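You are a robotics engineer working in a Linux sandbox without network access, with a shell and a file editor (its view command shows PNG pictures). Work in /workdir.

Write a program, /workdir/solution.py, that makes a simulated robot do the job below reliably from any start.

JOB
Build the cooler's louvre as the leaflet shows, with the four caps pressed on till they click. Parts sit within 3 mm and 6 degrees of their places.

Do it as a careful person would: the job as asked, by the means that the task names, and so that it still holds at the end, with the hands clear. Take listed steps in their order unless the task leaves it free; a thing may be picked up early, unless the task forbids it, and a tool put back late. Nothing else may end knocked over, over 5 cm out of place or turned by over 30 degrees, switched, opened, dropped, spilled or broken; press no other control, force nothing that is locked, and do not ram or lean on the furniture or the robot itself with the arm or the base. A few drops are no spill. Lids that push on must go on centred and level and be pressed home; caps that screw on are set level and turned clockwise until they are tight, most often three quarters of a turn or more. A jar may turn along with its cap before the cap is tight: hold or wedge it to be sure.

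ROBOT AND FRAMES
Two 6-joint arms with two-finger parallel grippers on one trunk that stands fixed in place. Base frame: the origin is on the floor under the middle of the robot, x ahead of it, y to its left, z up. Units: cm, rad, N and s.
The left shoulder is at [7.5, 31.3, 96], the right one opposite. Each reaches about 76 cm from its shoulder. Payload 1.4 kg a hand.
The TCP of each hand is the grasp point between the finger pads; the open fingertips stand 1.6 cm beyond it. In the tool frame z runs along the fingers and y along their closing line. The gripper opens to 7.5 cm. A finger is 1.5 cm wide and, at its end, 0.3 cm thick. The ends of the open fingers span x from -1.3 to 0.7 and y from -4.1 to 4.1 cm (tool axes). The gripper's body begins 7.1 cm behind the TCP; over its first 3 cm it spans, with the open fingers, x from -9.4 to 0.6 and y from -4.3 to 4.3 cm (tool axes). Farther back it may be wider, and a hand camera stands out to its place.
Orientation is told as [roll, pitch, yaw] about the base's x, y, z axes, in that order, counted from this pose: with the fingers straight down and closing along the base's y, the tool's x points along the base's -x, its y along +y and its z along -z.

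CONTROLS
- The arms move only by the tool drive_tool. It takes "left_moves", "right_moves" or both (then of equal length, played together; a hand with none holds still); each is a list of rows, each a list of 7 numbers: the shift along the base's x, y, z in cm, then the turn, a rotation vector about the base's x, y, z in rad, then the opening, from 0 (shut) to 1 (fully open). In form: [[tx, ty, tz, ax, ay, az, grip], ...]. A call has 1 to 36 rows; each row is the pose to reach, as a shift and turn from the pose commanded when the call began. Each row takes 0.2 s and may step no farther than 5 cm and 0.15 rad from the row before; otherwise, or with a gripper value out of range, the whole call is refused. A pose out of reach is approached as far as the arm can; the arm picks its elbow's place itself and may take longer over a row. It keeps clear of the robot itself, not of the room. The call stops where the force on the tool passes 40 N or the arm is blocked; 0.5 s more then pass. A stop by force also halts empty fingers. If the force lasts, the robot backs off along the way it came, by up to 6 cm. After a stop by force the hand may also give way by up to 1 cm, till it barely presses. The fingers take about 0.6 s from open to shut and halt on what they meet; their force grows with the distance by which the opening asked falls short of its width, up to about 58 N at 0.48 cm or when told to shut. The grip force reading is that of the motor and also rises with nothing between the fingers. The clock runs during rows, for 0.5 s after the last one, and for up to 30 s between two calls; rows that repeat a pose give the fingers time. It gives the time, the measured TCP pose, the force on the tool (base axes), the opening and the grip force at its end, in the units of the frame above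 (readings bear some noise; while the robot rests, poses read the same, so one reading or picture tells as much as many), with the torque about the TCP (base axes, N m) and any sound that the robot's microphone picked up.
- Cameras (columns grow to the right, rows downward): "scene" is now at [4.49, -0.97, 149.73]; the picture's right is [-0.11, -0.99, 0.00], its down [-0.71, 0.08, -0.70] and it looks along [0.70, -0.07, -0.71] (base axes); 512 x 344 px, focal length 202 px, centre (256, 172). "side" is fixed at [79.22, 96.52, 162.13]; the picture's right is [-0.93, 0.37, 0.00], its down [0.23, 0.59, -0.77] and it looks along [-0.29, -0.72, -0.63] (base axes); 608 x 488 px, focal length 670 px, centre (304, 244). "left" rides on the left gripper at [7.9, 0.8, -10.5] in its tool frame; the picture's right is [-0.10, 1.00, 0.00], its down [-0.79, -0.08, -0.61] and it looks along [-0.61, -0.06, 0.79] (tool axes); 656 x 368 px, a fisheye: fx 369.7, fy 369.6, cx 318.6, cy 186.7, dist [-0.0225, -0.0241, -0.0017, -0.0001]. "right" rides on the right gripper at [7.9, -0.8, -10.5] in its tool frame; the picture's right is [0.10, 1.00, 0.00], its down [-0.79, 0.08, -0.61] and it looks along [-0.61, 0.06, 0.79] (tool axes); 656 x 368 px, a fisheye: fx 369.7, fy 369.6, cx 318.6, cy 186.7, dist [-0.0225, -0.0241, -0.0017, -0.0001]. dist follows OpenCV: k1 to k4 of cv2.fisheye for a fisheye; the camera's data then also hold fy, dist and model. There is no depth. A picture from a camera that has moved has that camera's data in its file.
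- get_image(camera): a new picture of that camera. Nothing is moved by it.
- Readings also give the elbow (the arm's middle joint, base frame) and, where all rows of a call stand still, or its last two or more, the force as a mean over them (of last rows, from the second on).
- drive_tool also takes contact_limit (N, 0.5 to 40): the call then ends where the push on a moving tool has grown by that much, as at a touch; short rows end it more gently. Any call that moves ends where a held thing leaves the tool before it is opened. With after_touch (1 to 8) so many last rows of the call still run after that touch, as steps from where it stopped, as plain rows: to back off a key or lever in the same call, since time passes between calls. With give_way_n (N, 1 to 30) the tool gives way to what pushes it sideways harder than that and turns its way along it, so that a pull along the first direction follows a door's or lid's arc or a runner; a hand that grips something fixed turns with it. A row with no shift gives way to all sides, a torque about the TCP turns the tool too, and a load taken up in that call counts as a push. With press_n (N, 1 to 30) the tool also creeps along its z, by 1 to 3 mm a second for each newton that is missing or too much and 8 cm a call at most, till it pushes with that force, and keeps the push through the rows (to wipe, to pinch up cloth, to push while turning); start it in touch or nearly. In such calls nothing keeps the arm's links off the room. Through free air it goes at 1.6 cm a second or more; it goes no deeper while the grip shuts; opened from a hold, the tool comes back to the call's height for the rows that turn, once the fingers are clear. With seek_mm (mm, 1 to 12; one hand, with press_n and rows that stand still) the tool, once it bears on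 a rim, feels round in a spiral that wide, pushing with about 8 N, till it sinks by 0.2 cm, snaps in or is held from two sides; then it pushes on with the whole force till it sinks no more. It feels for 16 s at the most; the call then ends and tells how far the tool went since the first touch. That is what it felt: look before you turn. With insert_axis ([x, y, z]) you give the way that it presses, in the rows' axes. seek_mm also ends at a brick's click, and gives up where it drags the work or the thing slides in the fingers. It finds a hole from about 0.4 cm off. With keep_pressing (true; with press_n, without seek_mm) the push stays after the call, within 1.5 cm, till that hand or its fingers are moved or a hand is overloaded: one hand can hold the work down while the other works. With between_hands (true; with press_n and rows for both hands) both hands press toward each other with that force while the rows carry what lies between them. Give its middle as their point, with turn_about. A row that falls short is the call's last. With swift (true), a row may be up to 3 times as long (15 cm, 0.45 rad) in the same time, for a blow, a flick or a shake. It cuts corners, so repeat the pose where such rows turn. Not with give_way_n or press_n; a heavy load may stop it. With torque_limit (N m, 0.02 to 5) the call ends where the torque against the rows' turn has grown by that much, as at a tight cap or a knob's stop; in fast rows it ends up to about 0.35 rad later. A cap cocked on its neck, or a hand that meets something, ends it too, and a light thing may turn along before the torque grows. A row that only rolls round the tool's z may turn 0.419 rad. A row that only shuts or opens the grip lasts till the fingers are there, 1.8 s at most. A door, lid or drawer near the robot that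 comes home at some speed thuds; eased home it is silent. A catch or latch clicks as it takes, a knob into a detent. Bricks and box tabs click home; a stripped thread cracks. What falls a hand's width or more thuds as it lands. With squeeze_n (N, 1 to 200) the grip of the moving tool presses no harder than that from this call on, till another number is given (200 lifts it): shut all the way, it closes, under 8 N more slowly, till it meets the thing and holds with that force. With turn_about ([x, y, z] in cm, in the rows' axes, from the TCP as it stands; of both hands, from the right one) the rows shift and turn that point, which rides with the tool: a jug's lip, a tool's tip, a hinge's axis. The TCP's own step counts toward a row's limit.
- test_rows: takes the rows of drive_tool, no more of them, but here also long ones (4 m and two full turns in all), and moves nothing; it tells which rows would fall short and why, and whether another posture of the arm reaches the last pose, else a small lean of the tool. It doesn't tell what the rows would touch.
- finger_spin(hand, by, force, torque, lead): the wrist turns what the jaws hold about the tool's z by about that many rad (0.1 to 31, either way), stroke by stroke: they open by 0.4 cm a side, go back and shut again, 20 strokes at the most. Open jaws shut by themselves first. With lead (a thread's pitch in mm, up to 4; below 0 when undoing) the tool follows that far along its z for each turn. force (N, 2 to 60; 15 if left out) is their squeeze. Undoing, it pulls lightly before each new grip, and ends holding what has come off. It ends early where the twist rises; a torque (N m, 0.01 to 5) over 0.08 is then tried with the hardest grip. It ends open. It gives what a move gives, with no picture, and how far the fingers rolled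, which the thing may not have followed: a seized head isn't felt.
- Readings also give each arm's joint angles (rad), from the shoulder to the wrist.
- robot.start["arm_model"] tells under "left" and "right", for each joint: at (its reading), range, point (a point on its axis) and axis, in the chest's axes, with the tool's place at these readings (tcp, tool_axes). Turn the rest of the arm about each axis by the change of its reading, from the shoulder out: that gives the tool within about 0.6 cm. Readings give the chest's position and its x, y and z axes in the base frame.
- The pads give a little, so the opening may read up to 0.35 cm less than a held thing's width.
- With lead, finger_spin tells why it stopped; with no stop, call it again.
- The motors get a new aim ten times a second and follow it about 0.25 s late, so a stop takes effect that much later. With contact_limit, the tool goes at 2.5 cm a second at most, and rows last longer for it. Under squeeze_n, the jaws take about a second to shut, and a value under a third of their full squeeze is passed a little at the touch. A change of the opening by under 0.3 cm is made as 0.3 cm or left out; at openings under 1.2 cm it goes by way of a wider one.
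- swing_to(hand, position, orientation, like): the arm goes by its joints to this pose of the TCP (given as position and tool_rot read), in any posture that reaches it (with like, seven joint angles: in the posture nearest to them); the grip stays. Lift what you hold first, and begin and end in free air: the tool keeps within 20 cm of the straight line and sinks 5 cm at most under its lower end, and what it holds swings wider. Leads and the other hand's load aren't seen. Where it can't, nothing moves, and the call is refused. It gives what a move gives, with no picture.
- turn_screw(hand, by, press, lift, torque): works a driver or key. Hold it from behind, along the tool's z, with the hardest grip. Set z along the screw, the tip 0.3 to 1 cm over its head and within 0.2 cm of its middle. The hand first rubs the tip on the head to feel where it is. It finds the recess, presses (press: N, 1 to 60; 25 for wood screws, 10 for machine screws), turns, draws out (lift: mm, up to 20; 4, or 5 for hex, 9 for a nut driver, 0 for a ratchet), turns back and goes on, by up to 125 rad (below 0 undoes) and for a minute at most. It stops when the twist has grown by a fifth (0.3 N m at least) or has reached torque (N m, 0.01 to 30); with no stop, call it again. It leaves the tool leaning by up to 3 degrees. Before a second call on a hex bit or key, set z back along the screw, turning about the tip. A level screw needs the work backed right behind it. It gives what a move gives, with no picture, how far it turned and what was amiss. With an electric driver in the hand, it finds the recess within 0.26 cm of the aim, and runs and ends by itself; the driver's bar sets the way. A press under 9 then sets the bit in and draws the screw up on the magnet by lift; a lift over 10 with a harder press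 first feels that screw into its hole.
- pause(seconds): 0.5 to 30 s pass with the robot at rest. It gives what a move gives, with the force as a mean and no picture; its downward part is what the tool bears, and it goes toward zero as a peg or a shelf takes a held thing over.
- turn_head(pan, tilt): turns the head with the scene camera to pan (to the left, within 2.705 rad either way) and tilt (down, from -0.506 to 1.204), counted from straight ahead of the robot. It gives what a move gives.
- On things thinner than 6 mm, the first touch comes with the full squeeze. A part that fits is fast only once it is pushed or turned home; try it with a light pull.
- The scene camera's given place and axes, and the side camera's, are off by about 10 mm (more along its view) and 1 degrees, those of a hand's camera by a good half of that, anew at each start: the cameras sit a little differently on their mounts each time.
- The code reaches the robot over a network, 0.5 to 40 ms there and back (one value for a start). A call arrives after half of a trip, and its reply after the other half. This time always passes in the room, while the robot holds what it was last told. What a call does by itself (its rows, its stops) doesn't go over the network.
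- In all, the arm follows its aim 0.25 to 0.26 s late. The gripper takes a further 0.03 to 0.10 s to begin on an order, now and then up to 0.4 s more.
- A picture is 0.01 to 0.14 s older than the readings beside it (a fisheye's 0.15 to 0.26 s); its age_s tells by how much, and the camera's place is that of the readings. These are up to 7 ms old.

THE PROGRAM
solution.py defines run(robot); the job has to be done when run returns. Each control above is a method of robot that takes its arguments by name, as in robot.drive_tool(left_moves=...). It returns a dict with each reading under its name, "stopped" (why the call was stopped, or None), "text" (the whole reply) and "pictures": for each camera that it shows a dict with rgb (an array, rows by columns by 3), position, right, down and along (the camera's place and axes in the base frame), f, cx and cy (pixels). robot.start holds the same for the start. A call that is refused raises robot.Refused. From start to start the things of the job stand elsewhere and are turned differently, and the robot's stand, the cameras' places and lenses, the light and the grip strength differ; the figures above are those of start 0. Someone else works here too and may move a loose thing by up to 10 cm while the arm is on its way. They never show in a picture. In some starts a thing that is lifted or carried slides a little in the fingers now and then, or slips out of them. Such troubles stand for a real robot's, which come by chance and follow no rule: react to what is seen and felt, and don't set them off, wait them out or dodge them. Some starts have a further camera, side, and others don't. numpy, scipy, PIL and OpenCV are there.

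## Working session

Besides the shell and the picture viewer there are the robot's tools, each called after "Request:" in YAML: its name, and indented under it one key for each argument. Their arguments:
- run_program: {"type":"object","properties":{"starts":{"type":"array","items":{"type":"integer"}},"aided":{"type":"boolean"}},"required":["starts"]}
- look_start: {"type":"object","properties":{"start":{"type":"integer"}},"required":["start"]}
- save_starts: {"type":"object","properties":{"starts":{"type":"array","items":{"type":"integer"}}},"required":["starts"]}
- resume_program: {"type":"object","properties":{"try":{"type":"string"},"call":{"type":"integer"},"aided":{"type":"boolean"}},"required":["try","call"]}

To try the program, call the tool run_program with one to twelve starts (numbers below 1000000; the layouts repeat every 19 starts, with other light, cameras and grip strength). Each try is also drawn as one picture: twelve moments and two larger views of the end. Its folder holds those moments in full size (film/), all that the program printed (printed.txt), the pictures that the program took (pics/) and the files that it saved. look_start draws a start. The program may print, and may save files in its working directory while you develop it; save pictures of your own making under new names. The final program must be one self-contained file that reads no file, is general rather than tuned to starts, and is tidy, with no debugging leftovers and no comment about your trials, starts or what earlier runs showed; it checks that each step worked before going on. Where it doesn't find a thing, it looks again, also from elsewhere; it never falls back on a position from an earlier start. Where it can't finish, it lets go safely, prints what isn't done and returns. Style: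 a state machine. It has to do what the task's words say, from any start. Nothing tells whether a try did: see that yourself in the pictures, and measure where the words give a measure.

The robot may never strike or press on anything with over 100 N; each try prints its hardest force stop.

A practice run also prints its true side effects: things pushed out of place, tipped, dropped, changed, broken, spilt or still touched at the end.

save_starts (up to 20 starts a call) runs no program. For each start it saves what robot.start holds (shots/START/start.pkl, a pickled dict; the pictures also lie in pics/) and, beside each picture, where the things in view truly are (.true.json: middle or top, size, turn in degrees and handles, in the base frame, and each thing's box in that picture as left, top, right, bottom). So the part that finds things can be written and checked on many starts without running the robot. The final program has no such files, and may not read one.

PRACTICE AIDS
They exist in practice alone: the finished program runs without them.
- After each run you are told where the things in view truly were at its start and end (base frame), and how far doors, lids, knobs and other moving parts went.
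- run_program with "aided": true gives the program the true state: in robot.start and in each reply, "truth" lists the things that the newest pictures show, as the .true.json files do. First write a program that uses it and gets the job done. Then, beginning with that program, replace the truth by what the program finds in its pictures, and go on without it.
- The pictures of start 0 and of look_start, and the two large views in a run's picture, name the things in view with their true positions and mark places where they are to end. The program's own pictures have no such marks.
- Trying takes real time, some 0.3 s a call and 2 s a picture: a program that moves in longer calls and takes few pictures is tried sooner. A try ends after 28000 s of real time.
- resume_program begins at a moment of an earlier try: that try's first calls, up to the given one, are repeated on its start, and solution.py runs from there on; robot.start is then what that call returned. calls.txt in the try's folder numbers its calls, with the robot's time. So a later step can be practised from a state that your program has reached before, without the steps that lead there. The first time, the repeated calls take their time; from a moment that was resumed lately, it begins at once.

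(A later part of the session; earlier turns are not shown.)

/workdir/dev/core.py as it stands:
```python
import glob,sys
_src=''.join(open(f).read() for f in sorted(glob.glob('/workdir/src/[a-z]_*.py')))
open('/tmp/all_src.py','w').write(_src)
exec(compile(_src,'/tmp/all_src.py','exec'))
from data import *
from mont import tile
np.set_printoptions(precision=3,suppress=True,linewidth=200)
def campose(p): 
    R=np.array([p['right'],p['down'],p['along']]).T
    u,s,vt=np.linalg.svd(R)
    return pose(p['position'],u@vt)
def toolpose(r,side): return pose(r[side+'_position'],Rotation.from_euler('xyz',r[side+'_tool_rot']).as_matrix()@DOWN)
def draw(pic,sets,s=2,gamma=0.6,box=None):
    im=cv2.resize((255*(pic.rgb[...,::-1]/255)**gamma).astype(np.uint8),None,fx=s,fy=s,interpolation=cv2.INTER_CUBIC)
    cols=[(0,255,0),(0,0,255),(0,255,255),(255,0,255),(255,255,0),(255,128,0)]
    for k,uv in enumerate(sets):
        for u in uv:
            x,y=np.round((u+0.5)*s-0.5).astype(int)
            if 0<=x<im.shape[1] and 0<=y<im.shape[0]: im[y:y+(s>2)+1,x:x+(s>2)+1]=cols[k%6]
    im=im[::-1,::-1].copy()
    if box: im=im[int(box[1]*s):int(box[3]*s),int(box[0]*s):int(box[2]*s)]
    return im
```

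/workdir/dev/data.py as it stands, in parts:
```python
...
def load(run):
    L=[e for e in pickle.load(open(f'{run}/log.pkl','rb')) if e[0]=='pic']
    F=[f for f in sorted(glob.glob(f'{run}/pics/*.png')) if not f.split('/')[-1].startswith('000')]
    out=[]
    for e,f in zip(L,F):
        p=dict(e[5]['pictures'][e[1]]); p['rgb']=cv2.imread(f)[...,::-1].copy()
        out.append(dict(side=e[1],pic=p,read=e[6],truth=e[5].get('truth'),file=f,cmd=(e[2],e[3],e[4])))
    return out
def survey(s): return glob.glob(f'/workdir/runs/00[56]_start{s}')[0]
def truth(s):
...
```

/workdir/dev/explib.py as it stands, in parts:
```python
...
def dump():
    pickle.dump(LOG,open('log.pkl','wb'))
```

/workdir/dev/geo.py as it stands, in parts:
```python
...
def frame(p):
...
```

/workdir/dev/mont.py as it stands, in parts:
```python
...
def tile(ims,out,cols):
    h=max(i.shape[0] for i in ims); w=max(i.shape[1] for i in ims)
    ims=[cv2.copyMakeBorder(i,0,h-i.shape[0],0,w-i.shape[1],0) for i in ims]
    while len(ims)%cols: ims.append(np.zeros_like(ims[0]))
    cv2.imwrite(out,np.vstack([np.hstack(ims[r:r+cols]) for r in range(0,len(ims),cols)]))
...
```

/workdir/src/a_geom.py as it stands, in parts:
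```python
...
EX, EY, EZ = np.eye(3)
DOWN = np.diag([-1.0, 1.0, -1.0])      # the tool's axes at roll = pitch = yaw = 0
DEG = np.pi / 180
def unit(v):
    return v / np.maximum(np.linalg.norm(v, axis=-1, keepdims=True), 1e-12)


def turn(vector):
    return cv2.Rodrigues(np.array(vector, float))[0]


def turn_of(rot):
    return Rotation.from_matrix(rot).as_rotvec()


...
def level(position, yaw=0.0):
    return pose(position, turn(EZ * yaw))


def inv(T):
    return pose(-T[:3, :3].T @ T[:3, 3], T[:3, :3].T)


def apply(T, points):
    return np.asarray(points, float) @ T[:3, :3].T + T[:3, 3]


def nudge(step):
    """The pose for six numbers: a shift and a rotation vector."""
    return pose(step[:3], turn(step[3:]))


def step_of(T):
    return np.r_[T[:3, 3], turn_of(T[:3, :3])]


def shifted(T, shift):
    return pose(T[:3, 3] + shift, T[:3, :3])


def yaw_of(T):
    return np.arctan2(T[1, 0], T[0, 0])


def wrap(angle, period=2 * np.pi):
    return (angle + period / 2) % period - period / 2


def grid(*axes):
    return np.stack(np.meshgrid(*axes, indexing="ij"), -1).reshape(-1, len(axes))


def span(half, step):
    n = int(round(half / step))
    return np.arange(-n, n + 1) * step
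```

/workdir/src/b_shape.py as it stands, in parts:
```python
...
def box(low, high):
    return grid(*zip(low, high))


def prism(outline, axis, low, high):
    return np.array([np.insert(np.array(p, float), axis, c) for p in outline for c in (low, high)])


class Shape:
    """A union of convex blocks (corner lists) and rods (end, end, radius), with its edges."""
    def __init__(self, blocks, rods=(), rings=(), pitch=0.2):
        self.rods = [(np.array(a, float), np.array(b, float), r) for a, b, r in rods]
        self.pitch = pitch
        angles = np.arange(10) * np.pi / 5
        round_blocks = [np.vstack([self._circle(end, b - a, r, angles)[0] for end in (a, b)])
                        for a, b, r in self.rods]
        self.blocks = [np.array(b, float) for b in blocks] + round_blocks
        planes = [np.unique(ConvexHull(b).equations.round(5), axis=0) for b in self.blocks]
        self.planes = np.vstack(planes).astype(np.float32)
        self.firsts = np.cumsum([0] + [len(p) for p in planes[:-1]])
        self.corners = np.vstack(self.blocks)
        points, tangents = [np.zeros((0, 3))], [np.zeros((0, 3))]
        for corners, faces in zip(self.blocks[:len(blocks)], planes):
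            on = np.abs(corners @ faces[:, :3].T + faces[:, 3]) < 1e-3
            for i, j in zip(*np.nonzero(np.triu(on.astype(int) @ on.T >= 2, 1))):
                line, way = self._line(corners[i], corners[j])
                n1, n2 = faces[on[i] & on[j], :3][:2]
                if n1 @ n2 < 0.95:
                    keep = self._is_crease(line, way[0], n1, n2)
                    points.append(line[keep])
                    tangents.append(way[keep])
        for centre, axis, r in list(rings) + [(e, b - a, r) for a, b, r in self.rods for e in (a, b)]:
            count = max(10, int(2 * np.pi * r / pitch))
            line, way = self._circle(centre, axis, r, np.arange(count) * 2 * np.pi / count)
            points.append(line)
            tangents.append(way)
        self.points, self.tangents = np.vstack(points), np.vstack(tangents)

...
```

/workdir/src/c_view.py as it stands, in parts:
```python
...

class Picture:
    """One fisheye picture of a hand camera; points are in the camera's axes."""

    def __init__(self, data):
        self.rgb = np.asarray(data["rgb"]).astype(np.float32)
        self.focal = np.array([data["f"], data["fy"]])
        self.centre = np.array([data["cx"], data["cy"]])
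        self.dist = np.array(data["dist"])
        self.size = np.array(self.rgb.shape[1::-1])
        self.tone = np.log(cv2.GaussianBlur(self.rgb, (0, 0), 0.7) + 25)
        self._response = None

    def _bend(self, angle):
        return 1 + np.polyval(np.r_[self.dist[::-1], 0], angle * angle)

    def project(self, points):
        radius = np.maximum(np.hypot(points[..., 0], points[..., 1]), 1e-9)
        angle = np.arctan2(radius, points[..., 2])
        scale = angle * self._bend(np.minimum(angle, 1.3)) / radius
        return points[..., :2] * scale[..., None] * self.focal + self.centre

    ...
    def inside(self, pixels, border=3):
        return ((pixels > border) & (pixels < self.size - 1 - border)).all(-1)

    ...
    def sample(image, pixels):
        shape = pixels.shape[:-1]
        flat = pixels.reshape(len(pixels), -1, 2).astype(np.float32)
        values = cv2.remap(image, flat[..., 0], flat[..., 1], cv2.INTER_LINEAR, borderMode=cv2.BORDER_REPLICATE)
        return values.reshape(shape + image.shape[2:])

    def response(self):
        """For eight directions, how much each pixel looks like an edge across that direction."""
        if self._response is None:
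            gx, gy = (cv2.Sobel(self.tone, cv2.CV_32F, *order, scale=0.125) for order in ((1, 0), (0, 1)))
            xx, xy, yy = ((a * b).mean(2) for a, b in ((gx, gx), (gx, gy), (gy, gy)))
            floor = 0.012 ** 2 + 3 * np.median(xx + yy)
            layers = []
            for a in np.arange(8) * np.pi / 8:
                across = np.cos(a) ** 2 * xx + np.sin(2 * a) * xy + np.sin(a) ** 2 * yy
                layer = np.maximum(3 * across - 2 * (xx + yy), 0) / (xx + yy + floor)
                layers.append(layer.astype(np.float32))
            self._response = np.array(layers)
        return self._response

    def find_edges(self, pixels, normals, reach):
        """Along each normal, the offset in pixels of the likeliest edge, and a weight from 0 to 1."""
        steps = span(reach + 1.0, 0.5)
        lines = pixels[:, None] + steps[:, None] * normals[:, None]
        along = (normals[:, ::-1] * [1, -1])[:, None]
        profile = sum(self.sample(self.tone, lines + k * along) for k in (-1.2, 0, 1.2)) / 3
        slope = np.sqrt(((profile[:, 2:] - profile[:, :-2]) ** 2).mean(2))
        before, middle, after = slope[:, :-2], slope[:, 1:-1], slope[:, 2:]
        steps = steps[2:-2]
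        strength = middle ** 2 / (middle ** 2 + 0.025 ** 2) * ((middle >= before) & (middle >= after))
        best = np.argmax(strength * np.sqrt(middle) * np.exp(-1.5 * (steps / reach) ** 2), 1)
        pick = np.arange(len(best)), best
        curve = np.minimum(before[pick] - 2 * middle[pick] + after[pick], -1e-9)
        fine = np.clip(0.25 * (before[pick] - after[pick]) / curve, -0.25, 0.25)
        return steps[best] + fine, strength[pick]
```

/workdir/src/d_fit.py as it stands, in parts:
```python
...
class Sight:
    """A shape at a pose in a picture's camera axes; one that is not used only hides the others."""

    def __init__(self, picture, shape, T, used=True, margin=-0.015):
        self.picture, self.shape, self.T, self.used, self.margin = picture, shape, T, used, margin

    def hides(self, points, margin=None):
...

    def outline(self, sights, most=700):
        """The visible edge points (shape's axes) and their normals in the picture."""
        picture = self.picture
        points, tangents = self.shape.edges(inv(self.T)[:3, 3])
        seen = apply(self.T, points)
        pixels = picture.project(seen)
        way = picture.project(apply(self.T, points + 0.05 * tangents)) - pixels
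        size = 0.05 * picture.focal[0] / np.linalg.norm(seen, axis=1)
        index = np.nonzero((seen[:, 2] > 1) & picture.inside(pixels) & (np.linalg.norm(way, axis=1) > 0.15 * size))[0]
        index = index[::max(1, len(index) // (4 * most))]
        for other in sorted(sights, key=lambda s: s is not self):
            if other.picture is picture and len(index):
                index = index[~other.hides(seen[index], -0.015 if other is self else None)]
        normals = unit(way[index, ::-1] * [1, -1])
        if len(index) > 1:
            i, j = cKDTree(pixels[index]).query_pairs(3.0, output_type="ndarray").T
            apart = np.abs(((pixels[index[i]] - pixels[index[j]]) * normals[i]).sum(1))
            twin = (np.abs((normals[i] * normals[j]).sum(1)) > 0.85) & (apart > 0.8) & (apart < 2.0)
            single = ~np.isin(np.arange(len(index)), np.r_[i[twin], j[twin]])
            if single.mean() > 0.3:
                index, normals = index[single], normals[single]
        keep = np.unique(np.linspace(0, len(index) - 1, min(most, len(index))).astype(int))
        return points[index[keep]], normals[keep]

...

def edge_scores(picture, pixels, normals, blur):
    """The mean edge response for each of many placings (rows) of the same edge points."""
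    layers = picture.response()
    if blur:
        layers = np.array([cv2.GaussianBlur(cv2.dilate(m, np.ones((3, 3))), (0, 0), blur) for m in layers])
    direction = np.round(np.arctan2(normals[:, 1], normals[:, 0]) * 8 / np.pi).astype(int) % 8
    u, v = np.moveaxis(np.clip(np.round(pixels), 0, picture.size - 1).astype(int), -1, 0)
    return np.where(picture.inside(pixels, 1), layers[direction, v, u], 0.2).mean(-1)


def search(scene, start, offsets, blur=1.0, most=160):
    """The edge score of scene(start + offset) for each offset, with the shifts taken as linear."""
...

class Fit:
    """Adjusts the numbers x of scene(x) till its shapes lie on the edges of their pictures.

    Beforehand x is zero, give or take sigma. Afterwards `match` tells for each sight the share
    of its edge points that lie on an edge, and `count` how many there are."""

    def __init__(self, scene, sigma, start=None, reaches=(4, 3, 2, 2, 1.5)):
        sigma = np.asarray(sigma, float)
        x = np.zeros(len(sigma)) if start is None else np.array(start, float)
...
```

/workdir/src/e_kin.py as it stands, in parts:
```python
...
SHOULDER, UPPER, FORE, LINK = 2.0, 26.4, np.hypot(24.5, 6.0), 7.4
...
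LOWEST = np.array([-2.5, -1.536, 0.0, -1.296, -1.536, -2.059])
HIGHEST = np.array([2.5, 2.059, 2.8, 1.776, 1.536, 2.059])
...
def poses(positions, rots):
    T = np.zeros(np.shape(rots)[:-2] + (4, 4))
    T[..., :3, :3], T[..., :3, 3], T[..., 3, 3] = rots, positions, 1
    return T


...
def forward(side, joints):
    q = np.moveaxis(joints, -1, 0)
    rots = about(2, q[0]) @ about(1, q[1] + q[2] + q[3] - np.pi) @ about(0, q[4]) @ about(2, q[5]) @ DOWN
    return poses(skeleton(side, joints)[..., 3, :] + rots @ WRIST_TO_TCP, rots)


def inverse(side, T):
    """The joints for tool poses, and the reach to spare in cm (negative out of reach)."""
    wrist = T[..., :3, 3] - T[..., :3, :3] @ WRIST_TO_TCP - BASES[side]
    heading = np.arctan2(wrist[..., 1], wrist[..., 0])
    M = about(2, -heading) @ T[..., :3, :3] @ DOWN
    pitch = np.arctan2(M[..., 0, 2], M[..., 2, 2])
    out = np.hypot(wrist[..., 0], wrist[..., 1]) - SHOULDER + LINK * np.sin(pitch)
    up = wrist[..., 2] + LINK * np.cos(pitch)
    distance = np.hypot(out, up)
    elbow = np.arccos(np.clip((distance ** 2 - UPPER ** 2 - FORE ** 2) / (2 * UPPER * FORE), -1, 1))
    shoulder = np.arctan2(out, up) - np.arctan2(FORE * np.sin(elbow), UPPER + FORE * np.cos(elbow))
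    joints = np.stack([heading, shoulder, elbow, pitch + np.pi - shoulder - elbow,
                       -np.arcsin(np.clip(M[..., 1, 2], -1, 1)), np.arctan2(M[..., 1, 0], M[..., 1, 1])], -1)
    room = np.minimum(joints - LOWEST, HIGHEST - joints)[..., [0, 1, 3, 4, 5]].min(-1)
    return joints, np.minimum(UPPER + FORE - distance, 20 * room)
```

```bash
cd /workdir; python3 - <<'E'
import re
p='src/b_shape.py'; s=open(p).read()
s=s.replace('''        self.corners = np.vstack(self.blocks)
''','''        self.corners = np.vstack(self.blocks)
        solid = self.blocks[:len(blocks)] or self.blocks
        self.core = np.vstack([0.6 * b + 0.4 * b.mean(0) for b in solid])
''')
s=s.rstrip()+'''


class Wire:
    """Straight edges alone: (end, end, number of points)."""

    def __init__(self, lines):
        self.points = np.vstack([np.linspace(a, b, n) for a, b, n in lines])
        self.tangents = np.vstack([np.tile(unit(np.subtract(b, a)), (n, 1)) for a, b, n in lines])

    def edges(self, eye):
        return self.points, self.tangents

    def hides(self, eye, points, margin):
        return np.zeros(len(points), bool)


'''
open(p,'w').write(s)

p='src/c_view.py'; s=open(p).read()
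s=s.replace('''        self._response = None

''','''        self._responses, self._likeness = {}, {}

''',1)
a=s.index('    def response(self):'); b=s.index('    def find_edges')
s=s[:a]+'''    def response(self, blur=0):
        """For eight directions, how much each pixel looks like an edge across that direction."""
        if blur not in self._responses:
            if blur:
                layers = [cv2.GaussianBlur(cv2.dilate(m, np.ones((3, 3))), (0, 0), blur) for m in self.response()]
            else:
                gx, gy = (cv2.Sobel(self.tone, cv2.CV_32F, *order, scale=0.125) for order in ((1, 0), (0, 1)))
                xx, xy, yy = ((a * b).mean(2) for a, b in ((gx, gx), (gx, gy), (gy, gy)))
                floor = 0.012 ** 2 + 3 * np.median(xx + yy)
                across = (np.cos(a) ** 2 * xx + np.sin(2 * a) * xy + np.sin(a) ** 2 * yy
                          for a in np.arange(8) * np.pi / 8)
                layers = [np.maximum(3 * part - 2 * (xx + yy), 0) / (xx + yy + floor) for part in across]
            self._responses[blur] = np.array(layers, np.float32)
        return self._responses[blur]

    def likeness(self, colour):
        """From 0 to 1, how well each pixel has that colour, judged against the table's wood."""
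        if not self._likeness:
            red, green, blue = np.moveaxis(self.tone, -1, 0)
            warm = red - blue
            near = np.s_[:self.size[1] * 2 // 3]
            wood = warm[near] > min(0.25, np.percentile(warm[near], 70))
            wood_warm, wood_red, wood_green = (np.median(m[near][wood]) for m in (warm, red, green))
            plain = ramp(warm, 0.7 * wood_warm, 0.35 * wood_warm) * ramp(warm, -0.45, -0.3)
            self._likeness = {
                "blue": ramp(warm, -0.2, -0.45),
                "orange": ramp(warm - wood_warm, 0.15, 0.45) * ramp(red - wood_red, -0.25, 0.05),
                "white": plain * ramp(green - wood_green, 0.0, 0.35),
                "grey": plain * ramp(green - wood_green, 0.65, 0.4),
                "black": plain * ramp(red - wood_red, -0.25, -0.55),
                "wood": ramp(warm, 0.4 * wood_warm, 0.7 * wood_warm)}
        return self._likeness[colour].astype(np.float32)

'''+s[b:]
s=s.replace('''class Picture:''','''def ramp(value, zero, one):
    return np.clip((value - zero) / (one - zero), 0, 1)


class Picture:''')
open(p,'w').write(s)

p='src/d_fit.py'; s=open(p).read()
s=s.replace('''    def __init__(self, picture, shape, T, used=True, margin=-0.015):
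        self.picture, self.shape, self.T, self.used, self.margin = picture, shape, T, used, margin
''','''    def __init__(self, picture, shape, T, used=True, margin=-0.015, colour=None):
        self.picture, self.shape, self.T = picture, shape, T
        self.used, self.margin, self.colour = used, margin, colour
''')
s=s.replace('''        for other in sorted(sights, key=lambda s: s is not self):
            if other.picture is picture and len(index):
                index = index[~other.hides(seen[index], -0.015 if other is self else None)]
        normals''','''        if len(index):
            index = index[~self.hides(seen[index], -0.015)]
        index = index[self.in_view(points[index], sights)]
        normals''')
s=s.replace('''    def outline(self, sights, most=700):''','''    def in_view(self, points, sights):
        """Which of the points (shape's axes) lie in the picture, with no other shape before them."""
        seen = apply(self.T, points)
        free = (seen[:, 2] > 1) & self.picture.inside(self.picture.project(seen))
        for other in sights:
            if other.picture is self.picture and other is not self and free.any():
                free[free] = ~other.hides(seen[free])
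        return free

    def outline(self, sights, most=700):''')
a=s.index('def edge_scores'); b=s.index('class Fit')
s=s[:a]+'''def search(scene, start, offsets, blur, most=120):
    """How well scene(start + offset) lies on its pictures, for each offset; shifts are taken as linear."""
    sights = scene(start)
    moved = [scene(start + 1e-3 * e) if offsets[:, k].any() else sights for k, e in enumerate(np.eye(len(start)))]
    offsets = offsets.astype(np.float32)

    def cells(n, points):
        picture, seen = sights[n].picture, apply(sights[n].T, points)
        rates = np.array([(apply(m[n].T, points) - seen) / 1e-3 for m in moved], np.float32)
        pixels = picture.project(seen.astype(np.float32) + np.tensordot(offsets, rates, 1))
        u, v = np.moveaxis(np.clip(pixels + 0.5, 0, picture.size - 1).astype(np.int32), -1, 0)
        return v, u, picture.inside(pixels, 1)

    total, count = np.zeros(len(offsets)), 0
    for n, sight in enumerate(sights):
        points, normals = sight.outline(sights, most) if sight.used else ((), ())
        if len(points) < 4:
            continue
        v, u, inside = cells(n, points)
        direction = np.round(np.arctan2(normals[:, 1], normals[:, 0]) * 8 / np.pi).astype(int) % 8
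        score = np.where(inside, sight.picture.response(blur)[direction, v, u], 0.2).mean(1)
        core = sight.shape.core[sight.in_view(sight.shape.core, sights)][:most] if sight.colour else ()
        if len(core):
            v, u, inside = cells(n, core)
            score += 0.4 * np.where(inside, sight.picture.likeness(sight.colour)[v, u], 0.5).mean(1)
        total += len(points) * score
        count += len(points)
    return total / max(count, 1)


def home_in(scene, start, sigma, tries=4000):
    """The numbers, within a few sigma of start, at which the scene lies best on its pictures."""
    random = np.random.default_rng(0)
    x = start
    for scale, blur, count in ((1.2, 3.0, tries), (0.4, 1.5, tries // 3), (0.15, 0.8, tries // 5)):
        offsets = random.standard_normal((count, len(x))) * sigma * scale
        offsets[0] = 0
        strain = (((x + offsets - start) / np.maximum(sigma, 1e-6)) ** 2).sum(1)
        x = x + offsets[np.argmax(search(scene, x, offsets, blur) - 0.002 * strain)]
    return x


'''+s[b:]
open(p,'w').write(s)

p='src/c_view.py'; s=open(p).read()
s=s.replace('''        self.focal = np.array([data["f"], data["fy"]])
        self.centre = np.array([data["cx"], data["cy"]])
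        self.dist = np.array(data["dist"])''','''        self.focal = np.float32([data["f"], data["fy"]])
        self.centre = np.float32([data["cx"], data["cy"]])
        self.dist = [float(k) for k in data["dist"]]''')
s=s.replace('''        return 1 + np.polyval(np.r_[self.dist[::-1], 0], angle * angle)''','''        k, t = self.dist, angle * angle
        return 1 + t * (k[0] + t * (k[1] + t * (k[2] + t * k[3])))''')
s=s.replace('''radius = np.maximum(np.hypot(points[..., 0], points[..., 1]), 1e-9)''','''radius = np.sqrt(points[..., 0] ** 2 + points[..., 1] ** 2 + 1e-12)''')
s=s.replace('''        return ((pixels > border) & (pixels < self.size - 1 - border)).all(-1)''','''        within = (pixels > border) & (pixels < np.float32(self.size - 1 - border))
        return within[..., 0] & within[..., 1]''')
open(p,'w').write(s)

p='src/e_kin.py'; s=open(p).read()
s=s.replace('''    """The joints for tool poses, and the reach to spare in cm (negative out of reach)."""''','''    """The joints for tool poses, and the arm's reach to spare in cm (negative out of reach)."""''')
s=s.replace('''    room = np.minimum(joints - LOWEST, HIGHEST - joints)[..., [0, 1, 3, 4, 5]].min(-1)
    return joints, np.minimum(UPPER + FORE - distance, 20 * room)
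''','''    return joints, UPPER + FORE - distance


def jacobian(side, joints):
    """Shift (cm) and turn of the tool in the base's axes per radian of each joint, a row a joint."""
    T = forward(side, joints)
    return np.array([change(T, moved) / 1e-5 for moved in forward(side, joints + 1e-5 * np.eye(6))])
''')
open(p,'w').write(s)

p='src/a_geom.py'; s=open(p).read()
s=s.replace('''def shifted(T, shift):
    return pose(T[:3, 3] + shift, T[:3, :3])
''','''def shifted(T, shift):
    T = T.copy()
    T[..., :3, 3] += shift
    return T


def change(start, end):
    """The shift and turn from one pose to another, in the base's axes."""
    return np.r_[end[:3, 3] - start[:3, 3], turn_of(end[:3, :3] @ start[:3, :3].T)]


def changed(T, step):
    return pose(T[:3, 3] + step[:3], turn(step[3:]) @ T[:3, :3])
''')
s=s.replace('''    return np.asarray(points, float) @ T[:3, :3].T + T[:3, 3]''','''    if T.ndim == 2:
        return np.asarray(points, float) @ T[:3, :3].T + T[:3, 3]
    return points @ np.swapaxes(T[..., :3, :3], -1, -2) + T[..., None, :3, 3]''')
open(p,'w').write(s)
E
cat > src/f_parts.py <<'E'
# ---------------------------------------------------------------- the parts (cm, each from the middle of its foot)

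SIDES = (1, -1)
SLOTS = (np.arange(8) - 3.5) * 2.8      # the vanes' places along the frame
RAIL, RAIL_TOP = 7.5, 3.9               # the rails' middle lines, across the frame, and their height
POST, POST_TOP = 12.2, 6.1              # the posts' places along the rails, and their height
BOARD = 0.6                             # the jig's board under the frame


class Kind:
    """A sort of thing: shape and colour for pictures, boxes to keep clear of, and its foot's height at rest."""

    def __init__(self, name, shape, colour, boxes, foot):
        self.name, self.shape, self.colour, self.foot = name, shape, colour, foot
        boxes = np.sort(np.array(boxes, float), axis=1)
        self.middles, self.halves = boxes.mean(1), (boxes[:, 1] - boxes[:, 0]) / 2
        self.hull = box(boxes[:, 0].min(0), boxes[:, 1].max(0))
        self.skin = np.vstack([grid(*(np.linspace(a, b, int((b - a) / 2.5) + 2) for a, b in zip(*ends)))
                               for ends in boxes])

    def distance(self, points):
        out = np.abs(points[:, None] - self.middles) - self.halves
        return (np.linalg.norm(np.maximum(out, 0), axis=2) + np.minimum(out.max(2), 0)).min(1)


def frame_kind():
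    blocks, rods = [], []
    boxes = [((-15.0, -9.8, -BOARD), (15.0, 9.8, 0.0))]
    for s in SIDES:
        blocks.append(box((-13.4, s * 6.8, 0), (13.4, s * 8.2, 3.1)))
        for a, b in zip(np.r_[-13.4, SLOTS + 0.31], np.r_[SLOTS - 0.31, 13.4]):
            first = [(a, RAIL_TOP)] if a == -13.4 else [(a, RAIL_TOP - 0.2), (a + 0.2, RAIL_TOP)]
            last = [(b, RAIL_TOP)] if b == 13.4 else [(b, RAIL_TOP - 0.2), (b - 0.2, RAIL_TOP)]
            blocks.append(prism([(a, 3.1), (b, 3.1)] + first + last, 1, s * 6.8, s * 8.2))
        blocks.append(box((s * 12.4, -6.8, 0), (s * 13.4, 6.8, 3.5)))
        rods += [((t * POST, s * RAIL, RAIL_TOP), (t * POST, s * RAIL, POST_TOP - 0.12), 0.275) for t in SIDES]
        boxes += [((-13.4, s * 6.8, 0), (13.4, s * 8.2, RAIL_TOP)), ((s * 12.4, -8.2, 0), (s * 13.4, 8.2, 3.5)),
                  ((-15.0, s * 8.2, 0), (15.0, s * 9.8, 1.1)), ((s * 13.4, -9.8, 0), (s * 15.0, 9.8, 1.1))]
        boxes += [((t * POST - 0.3, s * RAIL - 0.3, 0), (t * POST + 0.3, s * RAIL + 0.3, POST_TOP)) for t in SIDES]
    return Kind("frame", Shape(blocks, rods, pitch=0.25), "grey", boxes, BOARD)


def vane_kind():
    blocks = [box((-0.15, -6.62, 0), (0.15, 6.62, 1.8))]
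    blocks += [prism([(s * 0.7, 1.8), (s * 6.62, 1.8), (s * 6.62, 3.4), (s * 0.9, 3.4), (s * 0.7, 3.2)], 0, -0.15, 0.15)
               for s in SIDES]
    rods = [((0, s * 6.62, 2.6), (0, s * 8.1, 2.6), 0.27) for s in SIDES]
    boxes = [((-0.15, -6.6, 0), (0.15, 6.6, 3.4)), ((-0.25, -8.1, 2.35), (0.25, 8.1, 2.85))]
    return Kind("vane", Shape(blocks, rods, pitch=0.15), "white", boxes, 0.6)


def link_kind():
    body, knob = ((-10.8, -0.6, 0), (10.8, 0.6, 2.0)), ((-0.95, -0.55, 2.0), (0.95, 0.55, 4.2))
    blocks = [box((-10.8, -0.6, 0.8), body[1]), box(*knob)]
    blocks += [box((a, -0.6, 0), (b, 0.6, 0.8)) for a, b in zip(np.r_[-10.8, SLOTS + 0.2], np.r_[SLOTS - 0.2, 10.8])]
    return Kind("link bar", Shape(blocks), "orange", [body, knob], 0.0)


def strip_kind():
    body = (-13.0, -0.7, 0), (13.0, 0.7, 1.0)
    shape = Shape([box(*body)], rings=[((s * POST, 0, 1.0), EZ, 0.32) for s in SIDES], pitch=0.12)
    shape.core = grid(span(12, 1.0), [0.0], [0.5])
    return Kind("keeper strip", shape, "blue", [body], 1.2)


FRAME, VANE, LINK_BAR, STRIP = frame_kind(), vane_kind(), link_kind(), strip_kind()
CAP = Kind("cap", Shape([], [((0, 0, 0), (0, 0, 1.6), 0.8)], pitch=0.1), "black",
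           [((-0.75, -0.75, 0), (0.75, 0.75, 1.6))], 0.0)
STAND = Kind("vane stand", None, None, [((-11.5, -5.0, 0), (11.5, 5.0, 1.5))], 0.0)
REST = Kind("strip rest", None, None,
            [((s * 6.5, -4.5, 0), (s * 7.5, 4.5, 1.2)) for s in SIDES] + [((-7, -0.5, 0), (7, 0.5, 1.2))], 0.0)


# ---------------------------------------------------------------- the gripper (tool axes)

FULL = 7.5                              # the widest opening
# A finger's cross-sections: z, how far it reaches back along x, and its thickness.
FINGER = np.array([(1.6, -0.6, 0.15), (1.3, -1.3, 0.2), (-1.04, -2.94, 0.62), (-5.13, -5.8, 2.32), (-6.0, -6.4, 2.32)])
FRONT = 0.68
FINGER_SHAPES = [Shape([np.vstack([box((back, 0, z), (FRONT, s * thick, z)) for z, back, thick in sections])
                        for sections in (FINGER[:3], FINGER[2:])], pitch=9) for s in SIDES]
BODY_SHAPE = Shape([box((-9.4, -6.0, -8.0), (0.75, 6.0, -5.9))],
                   [((-4.4, 0, -8.0), (-4.4, 0, -22.0), 4.2), ((0, 0, -12.0), (8.6, 0, -10.5), 1.3)], pitch=9)


def finger_edges(width):
    """The edges of the fingers that their own camera sees plainly."""
    lines = [((FRONT, 0.2, 1.28), (FRONT, 0.58, -0.83), 16), ((FRONT, 0.72, -1.286), (FRONT, 2.066, -4.516), 24),
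             ((FRONT, 0.045, 1.6), (FRONT, 0.1, 1.6), 2)]
    if width > 3:
        lines.append(((-1.7, 0.006, 0.76), (-4.783, 0.048, -3.72), 24))
    return Wire([((a + EY * width / 2) * [1, s, 1], (b + EY * width / 2) * [1, s, 1], n)
                 for a, b, n in lines for s in SIDES])


E
cat > src/g_hand.py <<'E'
# ---------------------------------------------------------------- an arm with its gripper and camera

# How the true arm departs from its readings: six joint offsets, two sags and the base's shift.
ERROR_MEAN = np.array([0, 0.003, -0.015, 0.02, 0, 0, 0.008, 0.003, 0, 0, 0])
ERROR_SIGMA = np.array([0.03, 0.015, 0.02, 0.03, 0.03, 0.06, 0.008, 0.01, 1.2, 1.2, 0.8])
PLAY = np.array([0.15, 0.15, 0.15, 0.008, 0.008, 0.008])             # what that model leaves over
RUN_UP = np.array([0.022, 0.03, 0.024, -0.034, -0.034, 0.026])       # more than friction and backlash take up
STIFFNESS = np.array([80.0, 80.0, 80.0, 15.0, 15.0, 15.0])           # N m per radian


class View:
    """A picture with the joints, the tool's pose and the opening that go with it."""

    def __init__(self, hand, data):
        self.hand, self.picture = hand, Picture(data)
        self.joints, self.tool, self.width = hand.joints, hand.T, hand.width

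    @property
    def camera(self):
        return self.tool @ self.hand.mount

    def fingers(self):
        return self.hand.sights(self.picture, inv(self.hand.mount), self.width)


class Hand:
    """T is the tool's true pose as best known; aim is the pose that the robot was last told."""

    def __init__(self, robot, side):
        self.robot, self.side = robot, side
        self.error, self.doubt = ERROR_MEAN.copy(), np.diag(ERROR_SIGMA ** 2)
        self.residual, self.lag = np.eye(4), np.zeros(6)
        self.opening, self.load = FULL, None
        self.take(robot.start)
        self.aim = self.read
        data = robot.start["pictures"][side]
        axes = Rotation.from_matrix(np.transpose([data["right"], data["down"], data["along"]])).as_matrix()
        self.mount = inv(self.read) @ pose(data["position"], axes)
        self.first_view = View(self, data)

    def take(self, reply):
        def reading(name):
            return np.array(reply[f"{self.side}_{name}"])

        self.reply = reply
        self.read = pose(reading("position"), Rotation.from_euler("xyz", reading("tool_rot")).as_matrix() @ DOWN)
        self.joints = inverse(self.side, self.read)[0]
        self.width = float(reading("width"))
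        self.force = reading("mean force" if f"{self.side}_mean force" in reply else "wrist_force")

    # ------------------------------------------------------------ readings against truth

    def _offsets(self, joints, error):
        lean = np.sin(np.cumsum(joints[..., 1:4], -1))
        offsets = error[:6] + 0 * joints
        offsets[..., 1] += error[6] * (lean @ [1.0, 0.7, 0.2] - 1.2)
        offsets[..., 3] += error[7] * lean[..., 2]
        return offsets

    def pose_at(self, joints, error=None):
        """The tool's true poses for these readings of the joints."""
        error = self.error if error is None else error
        return shifted(forward(self.side, joints + self._offsets(joints, error)), error[8:])

    def joints_for(self, T):
        """The joints' readings for true poses, and the room to spare in cm (negative out of reach)."""
        joints, spare = inverse(self.side, shifted(T, -self.error[8:]))
        joints = joints - self._offsets(joints, self.error)
        room = np.minimum(joints - LOWEST, HIGHEST - joints)[..., [0, 1, 3, 4, 5]].min(-1)
        return joints, np.minimum(spare, 25 * (room - 0.03))

    @property
    def T(self):
        return self.pose_at(self.joints) @ self.residual

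    def learn(self, joints, T, covariance):
        """Takes into the error model that the tool truly stood at T at these readings."""
        back = inv(self.pose_at(joints))
        rates = np.array([step_of(back @ self.pose_at(joints, self.error + 1e-5 * e)) / 1e-5 for e in np.eye(11)]).T
        gain = self.doubt @ rates.T @ np.linalg.inv(rates @ self.doubt @ rates.T + covariance + np.diag(PLAY ** 2))
        self.error = self.error + gain @ step_of(back @ T)
        self.doubt = self.doubt - gain @ rates @ self.doubt + np.diag((0.02 * ERROR_SIGMA) ** 2)

    def calibrate(self, views):
        """Finds the camera's place on the hand from the fingers' edges."""
        wires = [finger_edges(view.width) for view in views]

        def scene(x):
            return [Sight(view.picture, wire, inv(self.mount @ nudge(x))) for view, wire in zip(views, wires)]

        x = np.zeros(6)
        for steps, blur in ((((1.6, 0.16), (1.2, 0.12), (2.4, 0.4)), 3.0), (((0.3, 0.05), (0.2, 0.04), (0.6, 0.15)), 0.8)):
            offsets = grid(*(span(*s) for s in steps), [0], [0], [0])
            x = x + offsets[np.argmax(search(scene, x, offsets, blur))]
        fit = Fit(scene, [0.6, 0.6, 1.0, 0.008, 0.008, 0.008], x, reaches=(6, 5, 4, 3, 2, 2))
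        if fit.quality > 0.35:
            self.mount = self.mount @ nudge(fit.x)
        return fit.quality

    # ------------------------------------------------------------ pictures

    def view(self):
        return View(self, self.robot.get_image(camera=self.side)["pictures"][self.side])

    @staticmethod
    def sights(picture, T, width):
        """The gripper as something that hides, with T the tool's pose in the camera's axes."""
        return [Sight(picture, shape, T @ pose(EY * s * width / 2), False, 0.1)
                for s, shape in zip(SIDES, FINGER_SHAPES)]

    # ------------------------------------------------------------ moving

    def play(self, rows, openings=None):
        """Sends poses as rows; False if the robot stopped short."""
        openings = np.broadcast_to(self.opening if openings is None else openings, len(rows))
        for first in range(0, len(rows), 36):
            part = slice(first, first + 36)
            moves = [[*change(self.aim, T).tolist(), float(w / FULL)] for T, w in zip(rows[part], openings[part])]
            self.take(self.robot.drive_tool(**{f"{self.side}_moves": moves}))
            self.aim, self.opening = rows[part][-1], float(openings[part][-1])
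            if self.reply["stopped"] or "out of reach" in self.reply["text"]:
                self.aim = self.read
                return False
        return True

    def _aim_for(self, T):
        """The joints to ask for, so that the tool truly comes to rest at T."""
        read = forward(self.side, self.joints_for(T @ inv(self.residual))[0])
        joints = inverse(self.side, changed(read, self.lag))[0]
        return np.clip(joints, LOWEST + [0, 0, 0.13, 0.01, 0.01, 0.01], HIGHEST - 0.01)

    def _rows(self, stations, pace):
        """Rows from the present aim through joint stations, easing in and out, pace cm a row at most."""
        stations = np.vstack([inverse(self.side, self.aim)[0], stations])
        dense = np.vstack([np.linspace(a, b, 12, endpoint=False) for a, b in zip(stations, stations[1:])] + [stations[-1]])
        T = forward(self.side, dense)
        steps = np.maximum(np.linalg.norm(np.diff(T[:, :3, 3], axis=0), axis=1),
                           25 * np.linalg.norm(np.diff(T[:, :3, :3], axis=0), axis=(1, 2))) + 1e-6
        way = np.r_[0, np.cumsum(steps)]
        count = int(way[-1] / pace) + 1
        speed = np.minimum(1, (np.minimum(np.arange(count + 2), np.arange(count + 2)[::-1]) + 1) / 2.5)
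        marks = np.cumsum(speed) / speed.sum() * way[-1]
        return np.array([np.interp(marks, way, column) for column in dense.T]).T

    def settle(self, T, via=(), opening=None):
        """Goes to T by way of joint stations. Every joint ends its way in the same sense each time,
        so that friction and backlash always leave the same lag, which is allowed for."""
        goal = self._aim_for(T)
        ending = np.clip(goal - np.outer([1, 1, 0.6, 0.3, 0.1, 0, 0], RUN_UP), LOWEST + 0.005, HIGHEST - 0.005)
        rows = np.vstack([self._rows([*via, ending[0]], 4.0), ending[1:]])
        done = self.play(forward(self.side, rows), opening)
        if done and np.linalg.norm(self.force) < 4:
            self.lag = change(self.read, self.aim)
        return done

    def slide(self, T, pace=0.5, opening=None):
        """Goes to T in a straight line."""
        start = self.aim
        step = change(start, forward(self.side, self._aim_for(T)))
        count = int(max(np.linalg.norm(step[:3]), 30 * np.linalg.norm(step[3:])) / pace) + 1
        return self.play([changed(start, step * min(1, k / count)) for k in range(1, count + 2)], opening)

    def grip(self, opening, rows=2):
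        return self.play([self.aim] * rows, opening)


E
cat > src/h_world.py <<'E'
# ---------------------------------------------------------------- what is where

CAMERA_SIGMA = np.array([0.3, 0.3, 0.3, 0.012, 0.012, 0.012])
ON_TABLE = np.array([0.4, 0.4, 0.08, 0.006, 0.006, 0.02])
IN_HAND = np.array([0.15, 0.15, 0.15, 0.03, 0.03, 0.03])


class Thing:
    """T is its pose; while a hand holds it, grip is its pose in the tool's axes."""

    def __init__(self, kind, T):
        self.kind, self._T = kind, T
        self.hand = self.grip = self.place = None

    @property
    def T(self):
        return self.hand.T @ self.grip if self.hand else self._T

    @T.setter
    def T(self, T):
        if self.hand:
            self.grip = inv(self.hand.T) @ T
        self._T = T

    def held_by(self, hand):
        T = self.T
        if self.hand:
            self.hand.load = None
        self.hand = hand
        if hand:
            hand.load = self
        self.T = T


class Observation:
    """Fits the frame and the loose things (thing: sigma) to pictures that were taken together."""

    def __init__(self, world, views, loose, anchored=True, wide=1.0):
        self.world, self.views, self.loose = world, views, list(loose)
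        self.shown = [t for t in world.things if t.kind.shape] + [t for t in loose if t not in world.things]
        self.poses = {thing: thing.T for thing in self.shown}
        self.tools = {hand: hand.T for hand in world.hands}
        sigmas = [CAMERA_SIGMA * wide] * len(views) + [np.array(s, float) for s in loose.values()]
        if any(thing.kind is CAP for thing in loose):
            sigmas[len(views):] = [s * [1, 1, 1, 1, 1, 1e-3 if t.kind is CAP else 1] for t, s in loose.items()]
        self.sigma = np.concatenate(sigmas)
        x = np.zeros(len(self.sigma))
        self.anchors = set()
        for n in range(len(views) if anchored and world.frame else 0):
            x = self._anchor(x, n)
        for n, thing in enumerate(self.loose, len(views)):
            sigma = self._block(n)
            if not (self.anchors or thing.hand):
                sigma[6 * n:6 * n + 6] = np.hypot(sigmas[n], CAMERA_SIGMA * wide)
            x = home_in(lambda y: self.scene(y, {(v, thing) for v in views}), x, sigma)
        used = self.anchors | {(view, thing) for view in views for thing in loose}
        self.fit = Fit(lambda y: self.scene(y, used), self.sigma, x)
        self.x = self.fit.x

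    def _block(self, n):
        return self.sigma * (np.arange(len(self.sigma)) // 6 == n)

    def _anchor(self, x, n):
        """Sets one camera by the frame, if enough of the frame shows."""
        used = {(self.views[n], self.world.frame)}
        sights = self.scene(x, used)
        if len(next(s for s in sights if s.used).outline(sights)[0]) < 90:
            return x
        for scale in (1, 3):
            found = home_in(lambda y: self.scene(y, used), x, self._block(n) * scale, 4000 * scale)
            block = np.eye(len(x))[6 * n:6 * n + 6]
            rest = found - block.T @ block @ found
            fit = Fit(lambda y: self.scene(rest + y @ block, used), self.sigma[:6] * scale, block @ found, (5, 4, 3))
            if fit.quality > 0.42:
                self.anchors |= used
                return rest + fit.x @ block
        return x

    def tool(self, view, x=None):
        n = self.views.index(view)
        return view.tool @ nudge((self.x if x is None else x)[6 * n:6 * n + 6])

    def pose(self, thing, x=None):
        x = self.x if x is None else x
        T = self.poses[thing]
        for view in self.views:
            if thing.hand is view.hand:
                T = self.tool(view, x) @ thing.grip
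        if thing in self.loose:
            n = len(self.views) + self.loose.index(thing)
            T = T @ nudge(x[6 * n:6 * n + 6])
        return T

    def scene(self, x, used):
        sights = []
        placed = {thing: self.pose(thing, x) for thing in self.shown}
        tools = {**self.tools, **{view.hand: self.tool(view, x) for view in self.views}}
        for view in self.views:
            back = inv(self.tool(view, x) @ view.hand.mount)
            for thing, T in placed.items():
                colour = thing.kind.colour if thing.kind is not FRAME else None
                sights.append(Sight(view.picture, thing.kind.shape, back @ T, (view, thing) in used, 0.03, colour))
                sights[-1].key = view, thing
            sights += view.fingers()
            for hand, T in tools.items():
                if hand is view.hand:
                    sights.append(Sight(view.picture, CARRIAGE_SHAPE, inv(hand.mount), False, 0.1))
                elif view.joints is view.hand.joints:
                    sights += hand.sights(view.picture, back @ T, hand.width)
                    sights += [Sight(view.picture, shape, back @ T, False, 0.2) for shape in (CARRIAGE_SHAPE, BODY_SHAPE)]
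        return sights

    def seen(self, thing, views=None):
        """The share of a thing's visible edges that were found, and how many edge points are visible."""
        pick = [getattr(s, "key", None) in [(view, thing) for view in views or self.views] for s in self.fit.sights]
        count = self.fit.count[pick].sum()
        return self.fit.match[pick] @ self.fit.count[pick] / max(count, 1), count

    def adopt(self, things=None):
        """Takes the fitted poses as the truth about the hands and these things."""
        found = {thing: self.pose(thing) for thing in (self.loose if things is None else things)}
        for n, view in enumerate(self.views):
            hand, T = view.hand, self.tool(view)
            if self.seen(self.world.frame, [view])[1] > 150 and self.seen(self.world.frame, [view])[0] > 0.45:
                hand.learn(view.joints, T, self.fit.covariance[6 * n:6 * n + 6, 6 * n:6 * n + 6])
            if view.joints is hand.joints:
                hand.residual = inv(hand.pose_at(hand.joints)) @ T
        for thing, T in found.items():
            thing.T = T


class World:
    def __init__(self, robot):
        self.hands = [Hand(robot, side) for side in ("left", "right")]
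        self.things, self.frame = [], None

    @property
    def table(self):
        return self.frame.T[2, 3] - BOARD

    def all(self, kind):
        return [thing for thing in self.things if thing.kind is kind]

    def other(self, hand):
        return self.hands[hand is self.hands[0]]

    def resting(self, kind, place, yaw):
        return level([place[0], place[1], self.table + kind.foot], yaw)


E
python3 - <<'E'
p='/workdir/src/f_parts.py'; s=open(p).read()
s=s.replace('''BODY_SHAPE = Shape([box((-9.4, -6.0, -8.0), (0.75, 6.0, -5.9))],
                   [((-4.4, 0, -8.0), (-4.4, 0, -22.0), 4.2), ((0, 0, -12.0), (8.6, 0, -10.5), 1.3)], pitch=9)''','''CARRIAGE_SHAPE = Shape([box((-9.4, -6.2, -9.0), (0.75, 6.2, -5.9))], pitch=9)
BODY_SHAPE = Shape([], [((-4.4, 0, -8.0), (-4.4, 0, -22.0), 4.2), ((0, 0, -12.0), (9.0, 0, -10.5), 1.3)], pitch=9)''')
open(p,'w').write(s)
E
cat > src/i_find.py <<'E'
# ---------------------------------------------------------------- finding things on the table

CELL = 0.4
MAP_X, MAP_Y = np.arange(20, 88, CELL), np.arange(-80, 76, CELL)
ROUGH = np.array([0.8, 0.8, 0.3, 0.01, 0.01, 0.05])


def top_view(views, colour, height):
    """The pictures' likeness to a colour, laid on a level plane, and which cells they show."""
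    cells = grid(MAP_X, MAP_Y, [height]).reshape(len(MAP_X), len(MAP_Y), 3)
    total, weight = np.zeros((2,) + cells.shape[:2], np.float32)
    for view in views:
        picture = view.picture
        coarse = grid(*(np.arange(2, n, 4) for n in picture.size[::-1]))[:, ::-1]
        rays = 30 * picture.rays(coarse)
        blockers = view.fingers() + [Sight(picture, CARRIAGE_SHAPE, inv(view.hand.mount))]
        free = ~np.any([sight.hides(rays, 0.2) for sight in blockers], 0)
        seen = apply(inv(view.camera), cells)
        pixels = picture.project(seen)
        shown = picture.sample(np.float32(free.reshape(picture.size[::-1] // 4)), (pixels - 2) / 4) > 0.99
        shown = (shown & picture.inside(pixels) & (seen[..., 2] > 1)) * (30 / np.linalg.norm(seen, axis=-1)) ** 3
        total += shown * picture.sample(picture.likeness(colour), pixels)
        weight += shown
    return total / np.maximum(weight, 1e-6), np.float32(weight > 0.03)


def patches(likeness, shown, half, hollow, rim, count, step=3 * DEG):
    """The likeliest places and turns of a rectangle (half sizes) that stands out from its rim."""
    offsets = grid(*[span(np.hypot(*half) + rim[1], CELL)] * 2)
    size = int(np.sqrt(len(offsets)))
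    yaws = np.arange(0, np.pi, step)
    scores = []
    for yaw in yaws:
        out = (np.abs(offsets @ turn(EZ * yaw)[:2, :2]) - half).max(1).reshape(size, size)
        apart = np.maximum(out, -out - hollow)
        score = 0
        for sign, mask in ((1, apart <= 0), (-1, (apart > rim[0]) & (apart < rim[1]))):
            kernel = np.float32(mask / mask.sum())
            value, share = (cv2.filter2D(m, -1, kernel, borderType=cv2.BORDER_CONSTANT) for m in (likeness * shown, shown))
            score = score + sign * value / (share + 0.1)
        scores.append(score)
    best, which = np.max(scores, 0), np.argmax(scores, 0)
    peaks = np.argwhere((best == ndimage.maximum_filter(best, 7)) & (best > 0.12))
    peaks = peaks[np.argsort(-best[tuple(peaks.T)])[:count]]
    return [(best[i, j], np.array([MAP_X[i], MAP_Y[j]]), yaws[which[i, j]]) for i, j in peaks]


def find_frame(world, view, height):
    """Looks for the frame in one picture and sets the hand's error model by it."""
    picture, best = view.picture, None
    for _, place, yaw in patches(*top_view([view], "grey", height + 2.5), (13.4, 8.4), 2.2, (1.2, 3.0), 3):
        guess = level([*place, height + BOARD], yaw)
        hidden = view.fingers() + [Sight(picture, CARRIAGE_SHAPE, inv(view.hand.mount), False, 0.1)]

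        def scene(x):
            return [Sight(picture, FRAME.shape, inv(view.camera) @ guess @ nudge(x))] + hidden

        x = home_in(scene, np.zeros(6), np.array([1.0, 1.0, 1.0, 0.04, 0.04, 0.04]), 20000)
        fit = Fit(scene, [2, 2, 2, 0.1, 0.1, 0.1], x, reaches=(8, 6, 5, 4, 3, 2, 2, 1.5))
        if fit.count[0] > 250 and fit.quality > (best.quality if best else 0.55):
            best = fit
        if best and best.quality > 0.65:
            break
    if best is None:
        return False
    seen = best.sights[0].T
    T = view.camera @ seen
    if world.frame is None:
        world.frame = Thing(FRAME, level(T[:3, 3], wrap(yaw_of(T) + np.pi / 2, np.pi) - np.pi / 2))
        world.things.append(world.frame)
    if T[:3, 0] @ world.frame.T[:3, 0] < 0:
        seen = seen @ level((0, 0, 0), np.pi)
    view.tool = world.frame.T @ inv(view.hand.mount @ seen)
    view.hand.learn(view.joints, view.tool, np.zeros((6, 6)))
    return True


E
cat > dev/off.py <<'E'
"""offline stand-ins"""
from core import *
class FakeRobot:
    def __init__(s,start): s.start=start
def survey_world(s):
    st=pickle.load(open(f'/workdir/shots/{s}/start.pkl','rb')); W=World(FakeRobot(st)); H=dict(zip(('left','right'),W.hands)); views=[]
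    for d in load(survey(s)):
        h=H[d['side']]; h.take(d['read']); views.append(View(h,d['pic']))
    for h in W.hands: h.take(st)
    return W,views
def show(obs,s=1.5,**k):
    ims=[]
    for v in obs.views:
        ims.append(draw(v.picture,[x.pixels(x.outline(obs.fit.sights,1500)[0]) for x in obs.fit.sights if x.used and x.picture is v.picture],s=s,**k))
    return ims
E
cat > dev/t9.py <<'E'
from off import *
import time
g,X=pickle.load(open('finger.pkl','rb'))
out={}
for s in map(int,sys.argv[1:]):
    t0=time.time();W,V=survey_world(s); txt=f'{s}'
    for k,h in enumerate(W.hands):
        m=h.mount; q=h.calibrate([h.first_view]+[v for v in V if v.hand is h][:2])
        txt+=f' cal {q:.2f} {np.abs(step_of(inv(m)@h.mount)-X[2*s+k])[:3].max():.2f}'
    t1=time.time()
    ok=[find_frame(W,V[6],74.0),find_frame(W,V[3],74.0)]
    t2=time.time();qs=[]
    for v in V:
        v.tool=v.hand.pose_at(v.joints); o=Observation(W,[v],{}); o.adopt(); v.tool=o.tool(v); qs.append(o.seen(W.frame)[0])
    t=truth(s)['louvre frame'][0]
    print(txt,ok,W.frame.T[:3,3]-[*t['centre'][:2],t['foot_top_z'][0]],round(yaw_of(W.frame.T)/DEG-t['yaw'],1),np.round(qs,2),np.round([t1-t0,t2-t1,time.time()-t2],1),flush=True)
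    for v in V: v.picture._responses={}; v.picture._likeness={}
    for h in W.hands: h.first_view=None; h.robot=None; h.reply=None
    pickle.dump((W,V),open(f'/tmp/w{s}.pkl','wb'))
E
cd dev; export OMP_NUM_THREADS=1 OPENBLAS_NUM_THREADS=1; (python3 t9.py 0 1 2 3 4 5 6 7 8 9 > /tmp/a.txt 2>&1 & python3 t9.py 10 11 12 13 14 15 16 17 18 >/tmp/b.txt 2>&1; wait); cat /tmp/a.txt /tmp/b.txt
```

```text
Traceback (most recent call last):
  File "/workdir/dev/t9.py", line 1, in <module>
    from off import *
  File "/workdir/dev/off.py", line 2, in <module>
    from core import *
  File "/workdir/dev/core.py", line 4, in <module>
    exec(compile(_src,'/tmp/all_src.py','exec'))
    ~~~~^^^^^^^^^^^^^^^^^^^^^^^^^^^^^^^^^^^^^^^^
  File "/tmp/all_src.py", line 562, in <module>
    FINGER_SHAPES = [Shape([np.vstack([box((back, 0, z), (FRONT, s * thick, z)) for z, back, thick in sections])
                     ~~~~~^^^^^^^^^^^^^^^^^^^^^^^^^^^^^^^^^^^^^^^^^^^^^^^^^^^^^^^^^^^^^^^^^^^^^^^^^^^^^^^^^^^^^^
  File "/tmp/all_src.py", line 122, in __init__
    keep = self._is_crease(line, way[0], n1, n2)
  File "/tmp/all_src.py", line 146, in _is_crease
    out = np.linalg.solve(np.array([n1, n2, way]), [[1, 1, -1], [1, -1, 1], [0, 0, 0]]).T
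          ~~~~~~~~~~~~~~~^^^^^^^^^^^^^^^^^^^^^^^^^^^^^^^^^^^^^^^^^^^^^^^^^^^^^^^^^^^^^^
numpy.linalg.LinAlgError: Singular matrix
Traceback (most recent call last):
  File "/workdir/dev/t9.py", line 1, in <module>
    from off import *
  File "/workdir/dev/off.py", line 2, in <module>
    from core import *
  File "/workdir/dev/core.py", line 4, in <module>
    exec(compile(_src,'/tmp/all_src.py','exec'))
    ~~~~^^^^^^^^^^^^^^^^^^^^^^^^^^^^^^^^^^^^^^^^
  File "/tmp/all_src.py", line 562, in <module>
    FINGER_SHAPES = [Shape([np.vstack([box((back, 0, z), (FRONT, s * thick, z)) for z, back, thick in sections])
                     ~~~~~^^^^^^^^^^^^^^^^^^^^^^^^^^^^^^^^^^^^^^^^^^^^^^^^^^^^^^^^^^^^^^^^^^^^^^^^^^^^^^^^^^^^^^
  File "/tmp/all_src.py", line 122, in __init__
    keep = self._is_crease(line, way[0], n1, n2)
  File "/tmp/all_src.py", line 146, in _is_crease
    out = np.linalg.solve(np.array([n1, n2, way]), [[1, 1, -1], [1, -1, 1], [0, 0, 0]]).T
          ~~~~~~~~~~~~~~~^^^^^^^^^^^^^^^^^^^^^^^^^^^^^^^^^^^^^^^^^^^^^^^^^^^^^^^^^^^^^^
numpy.linalg.LinAlgError: Singular matrix
```

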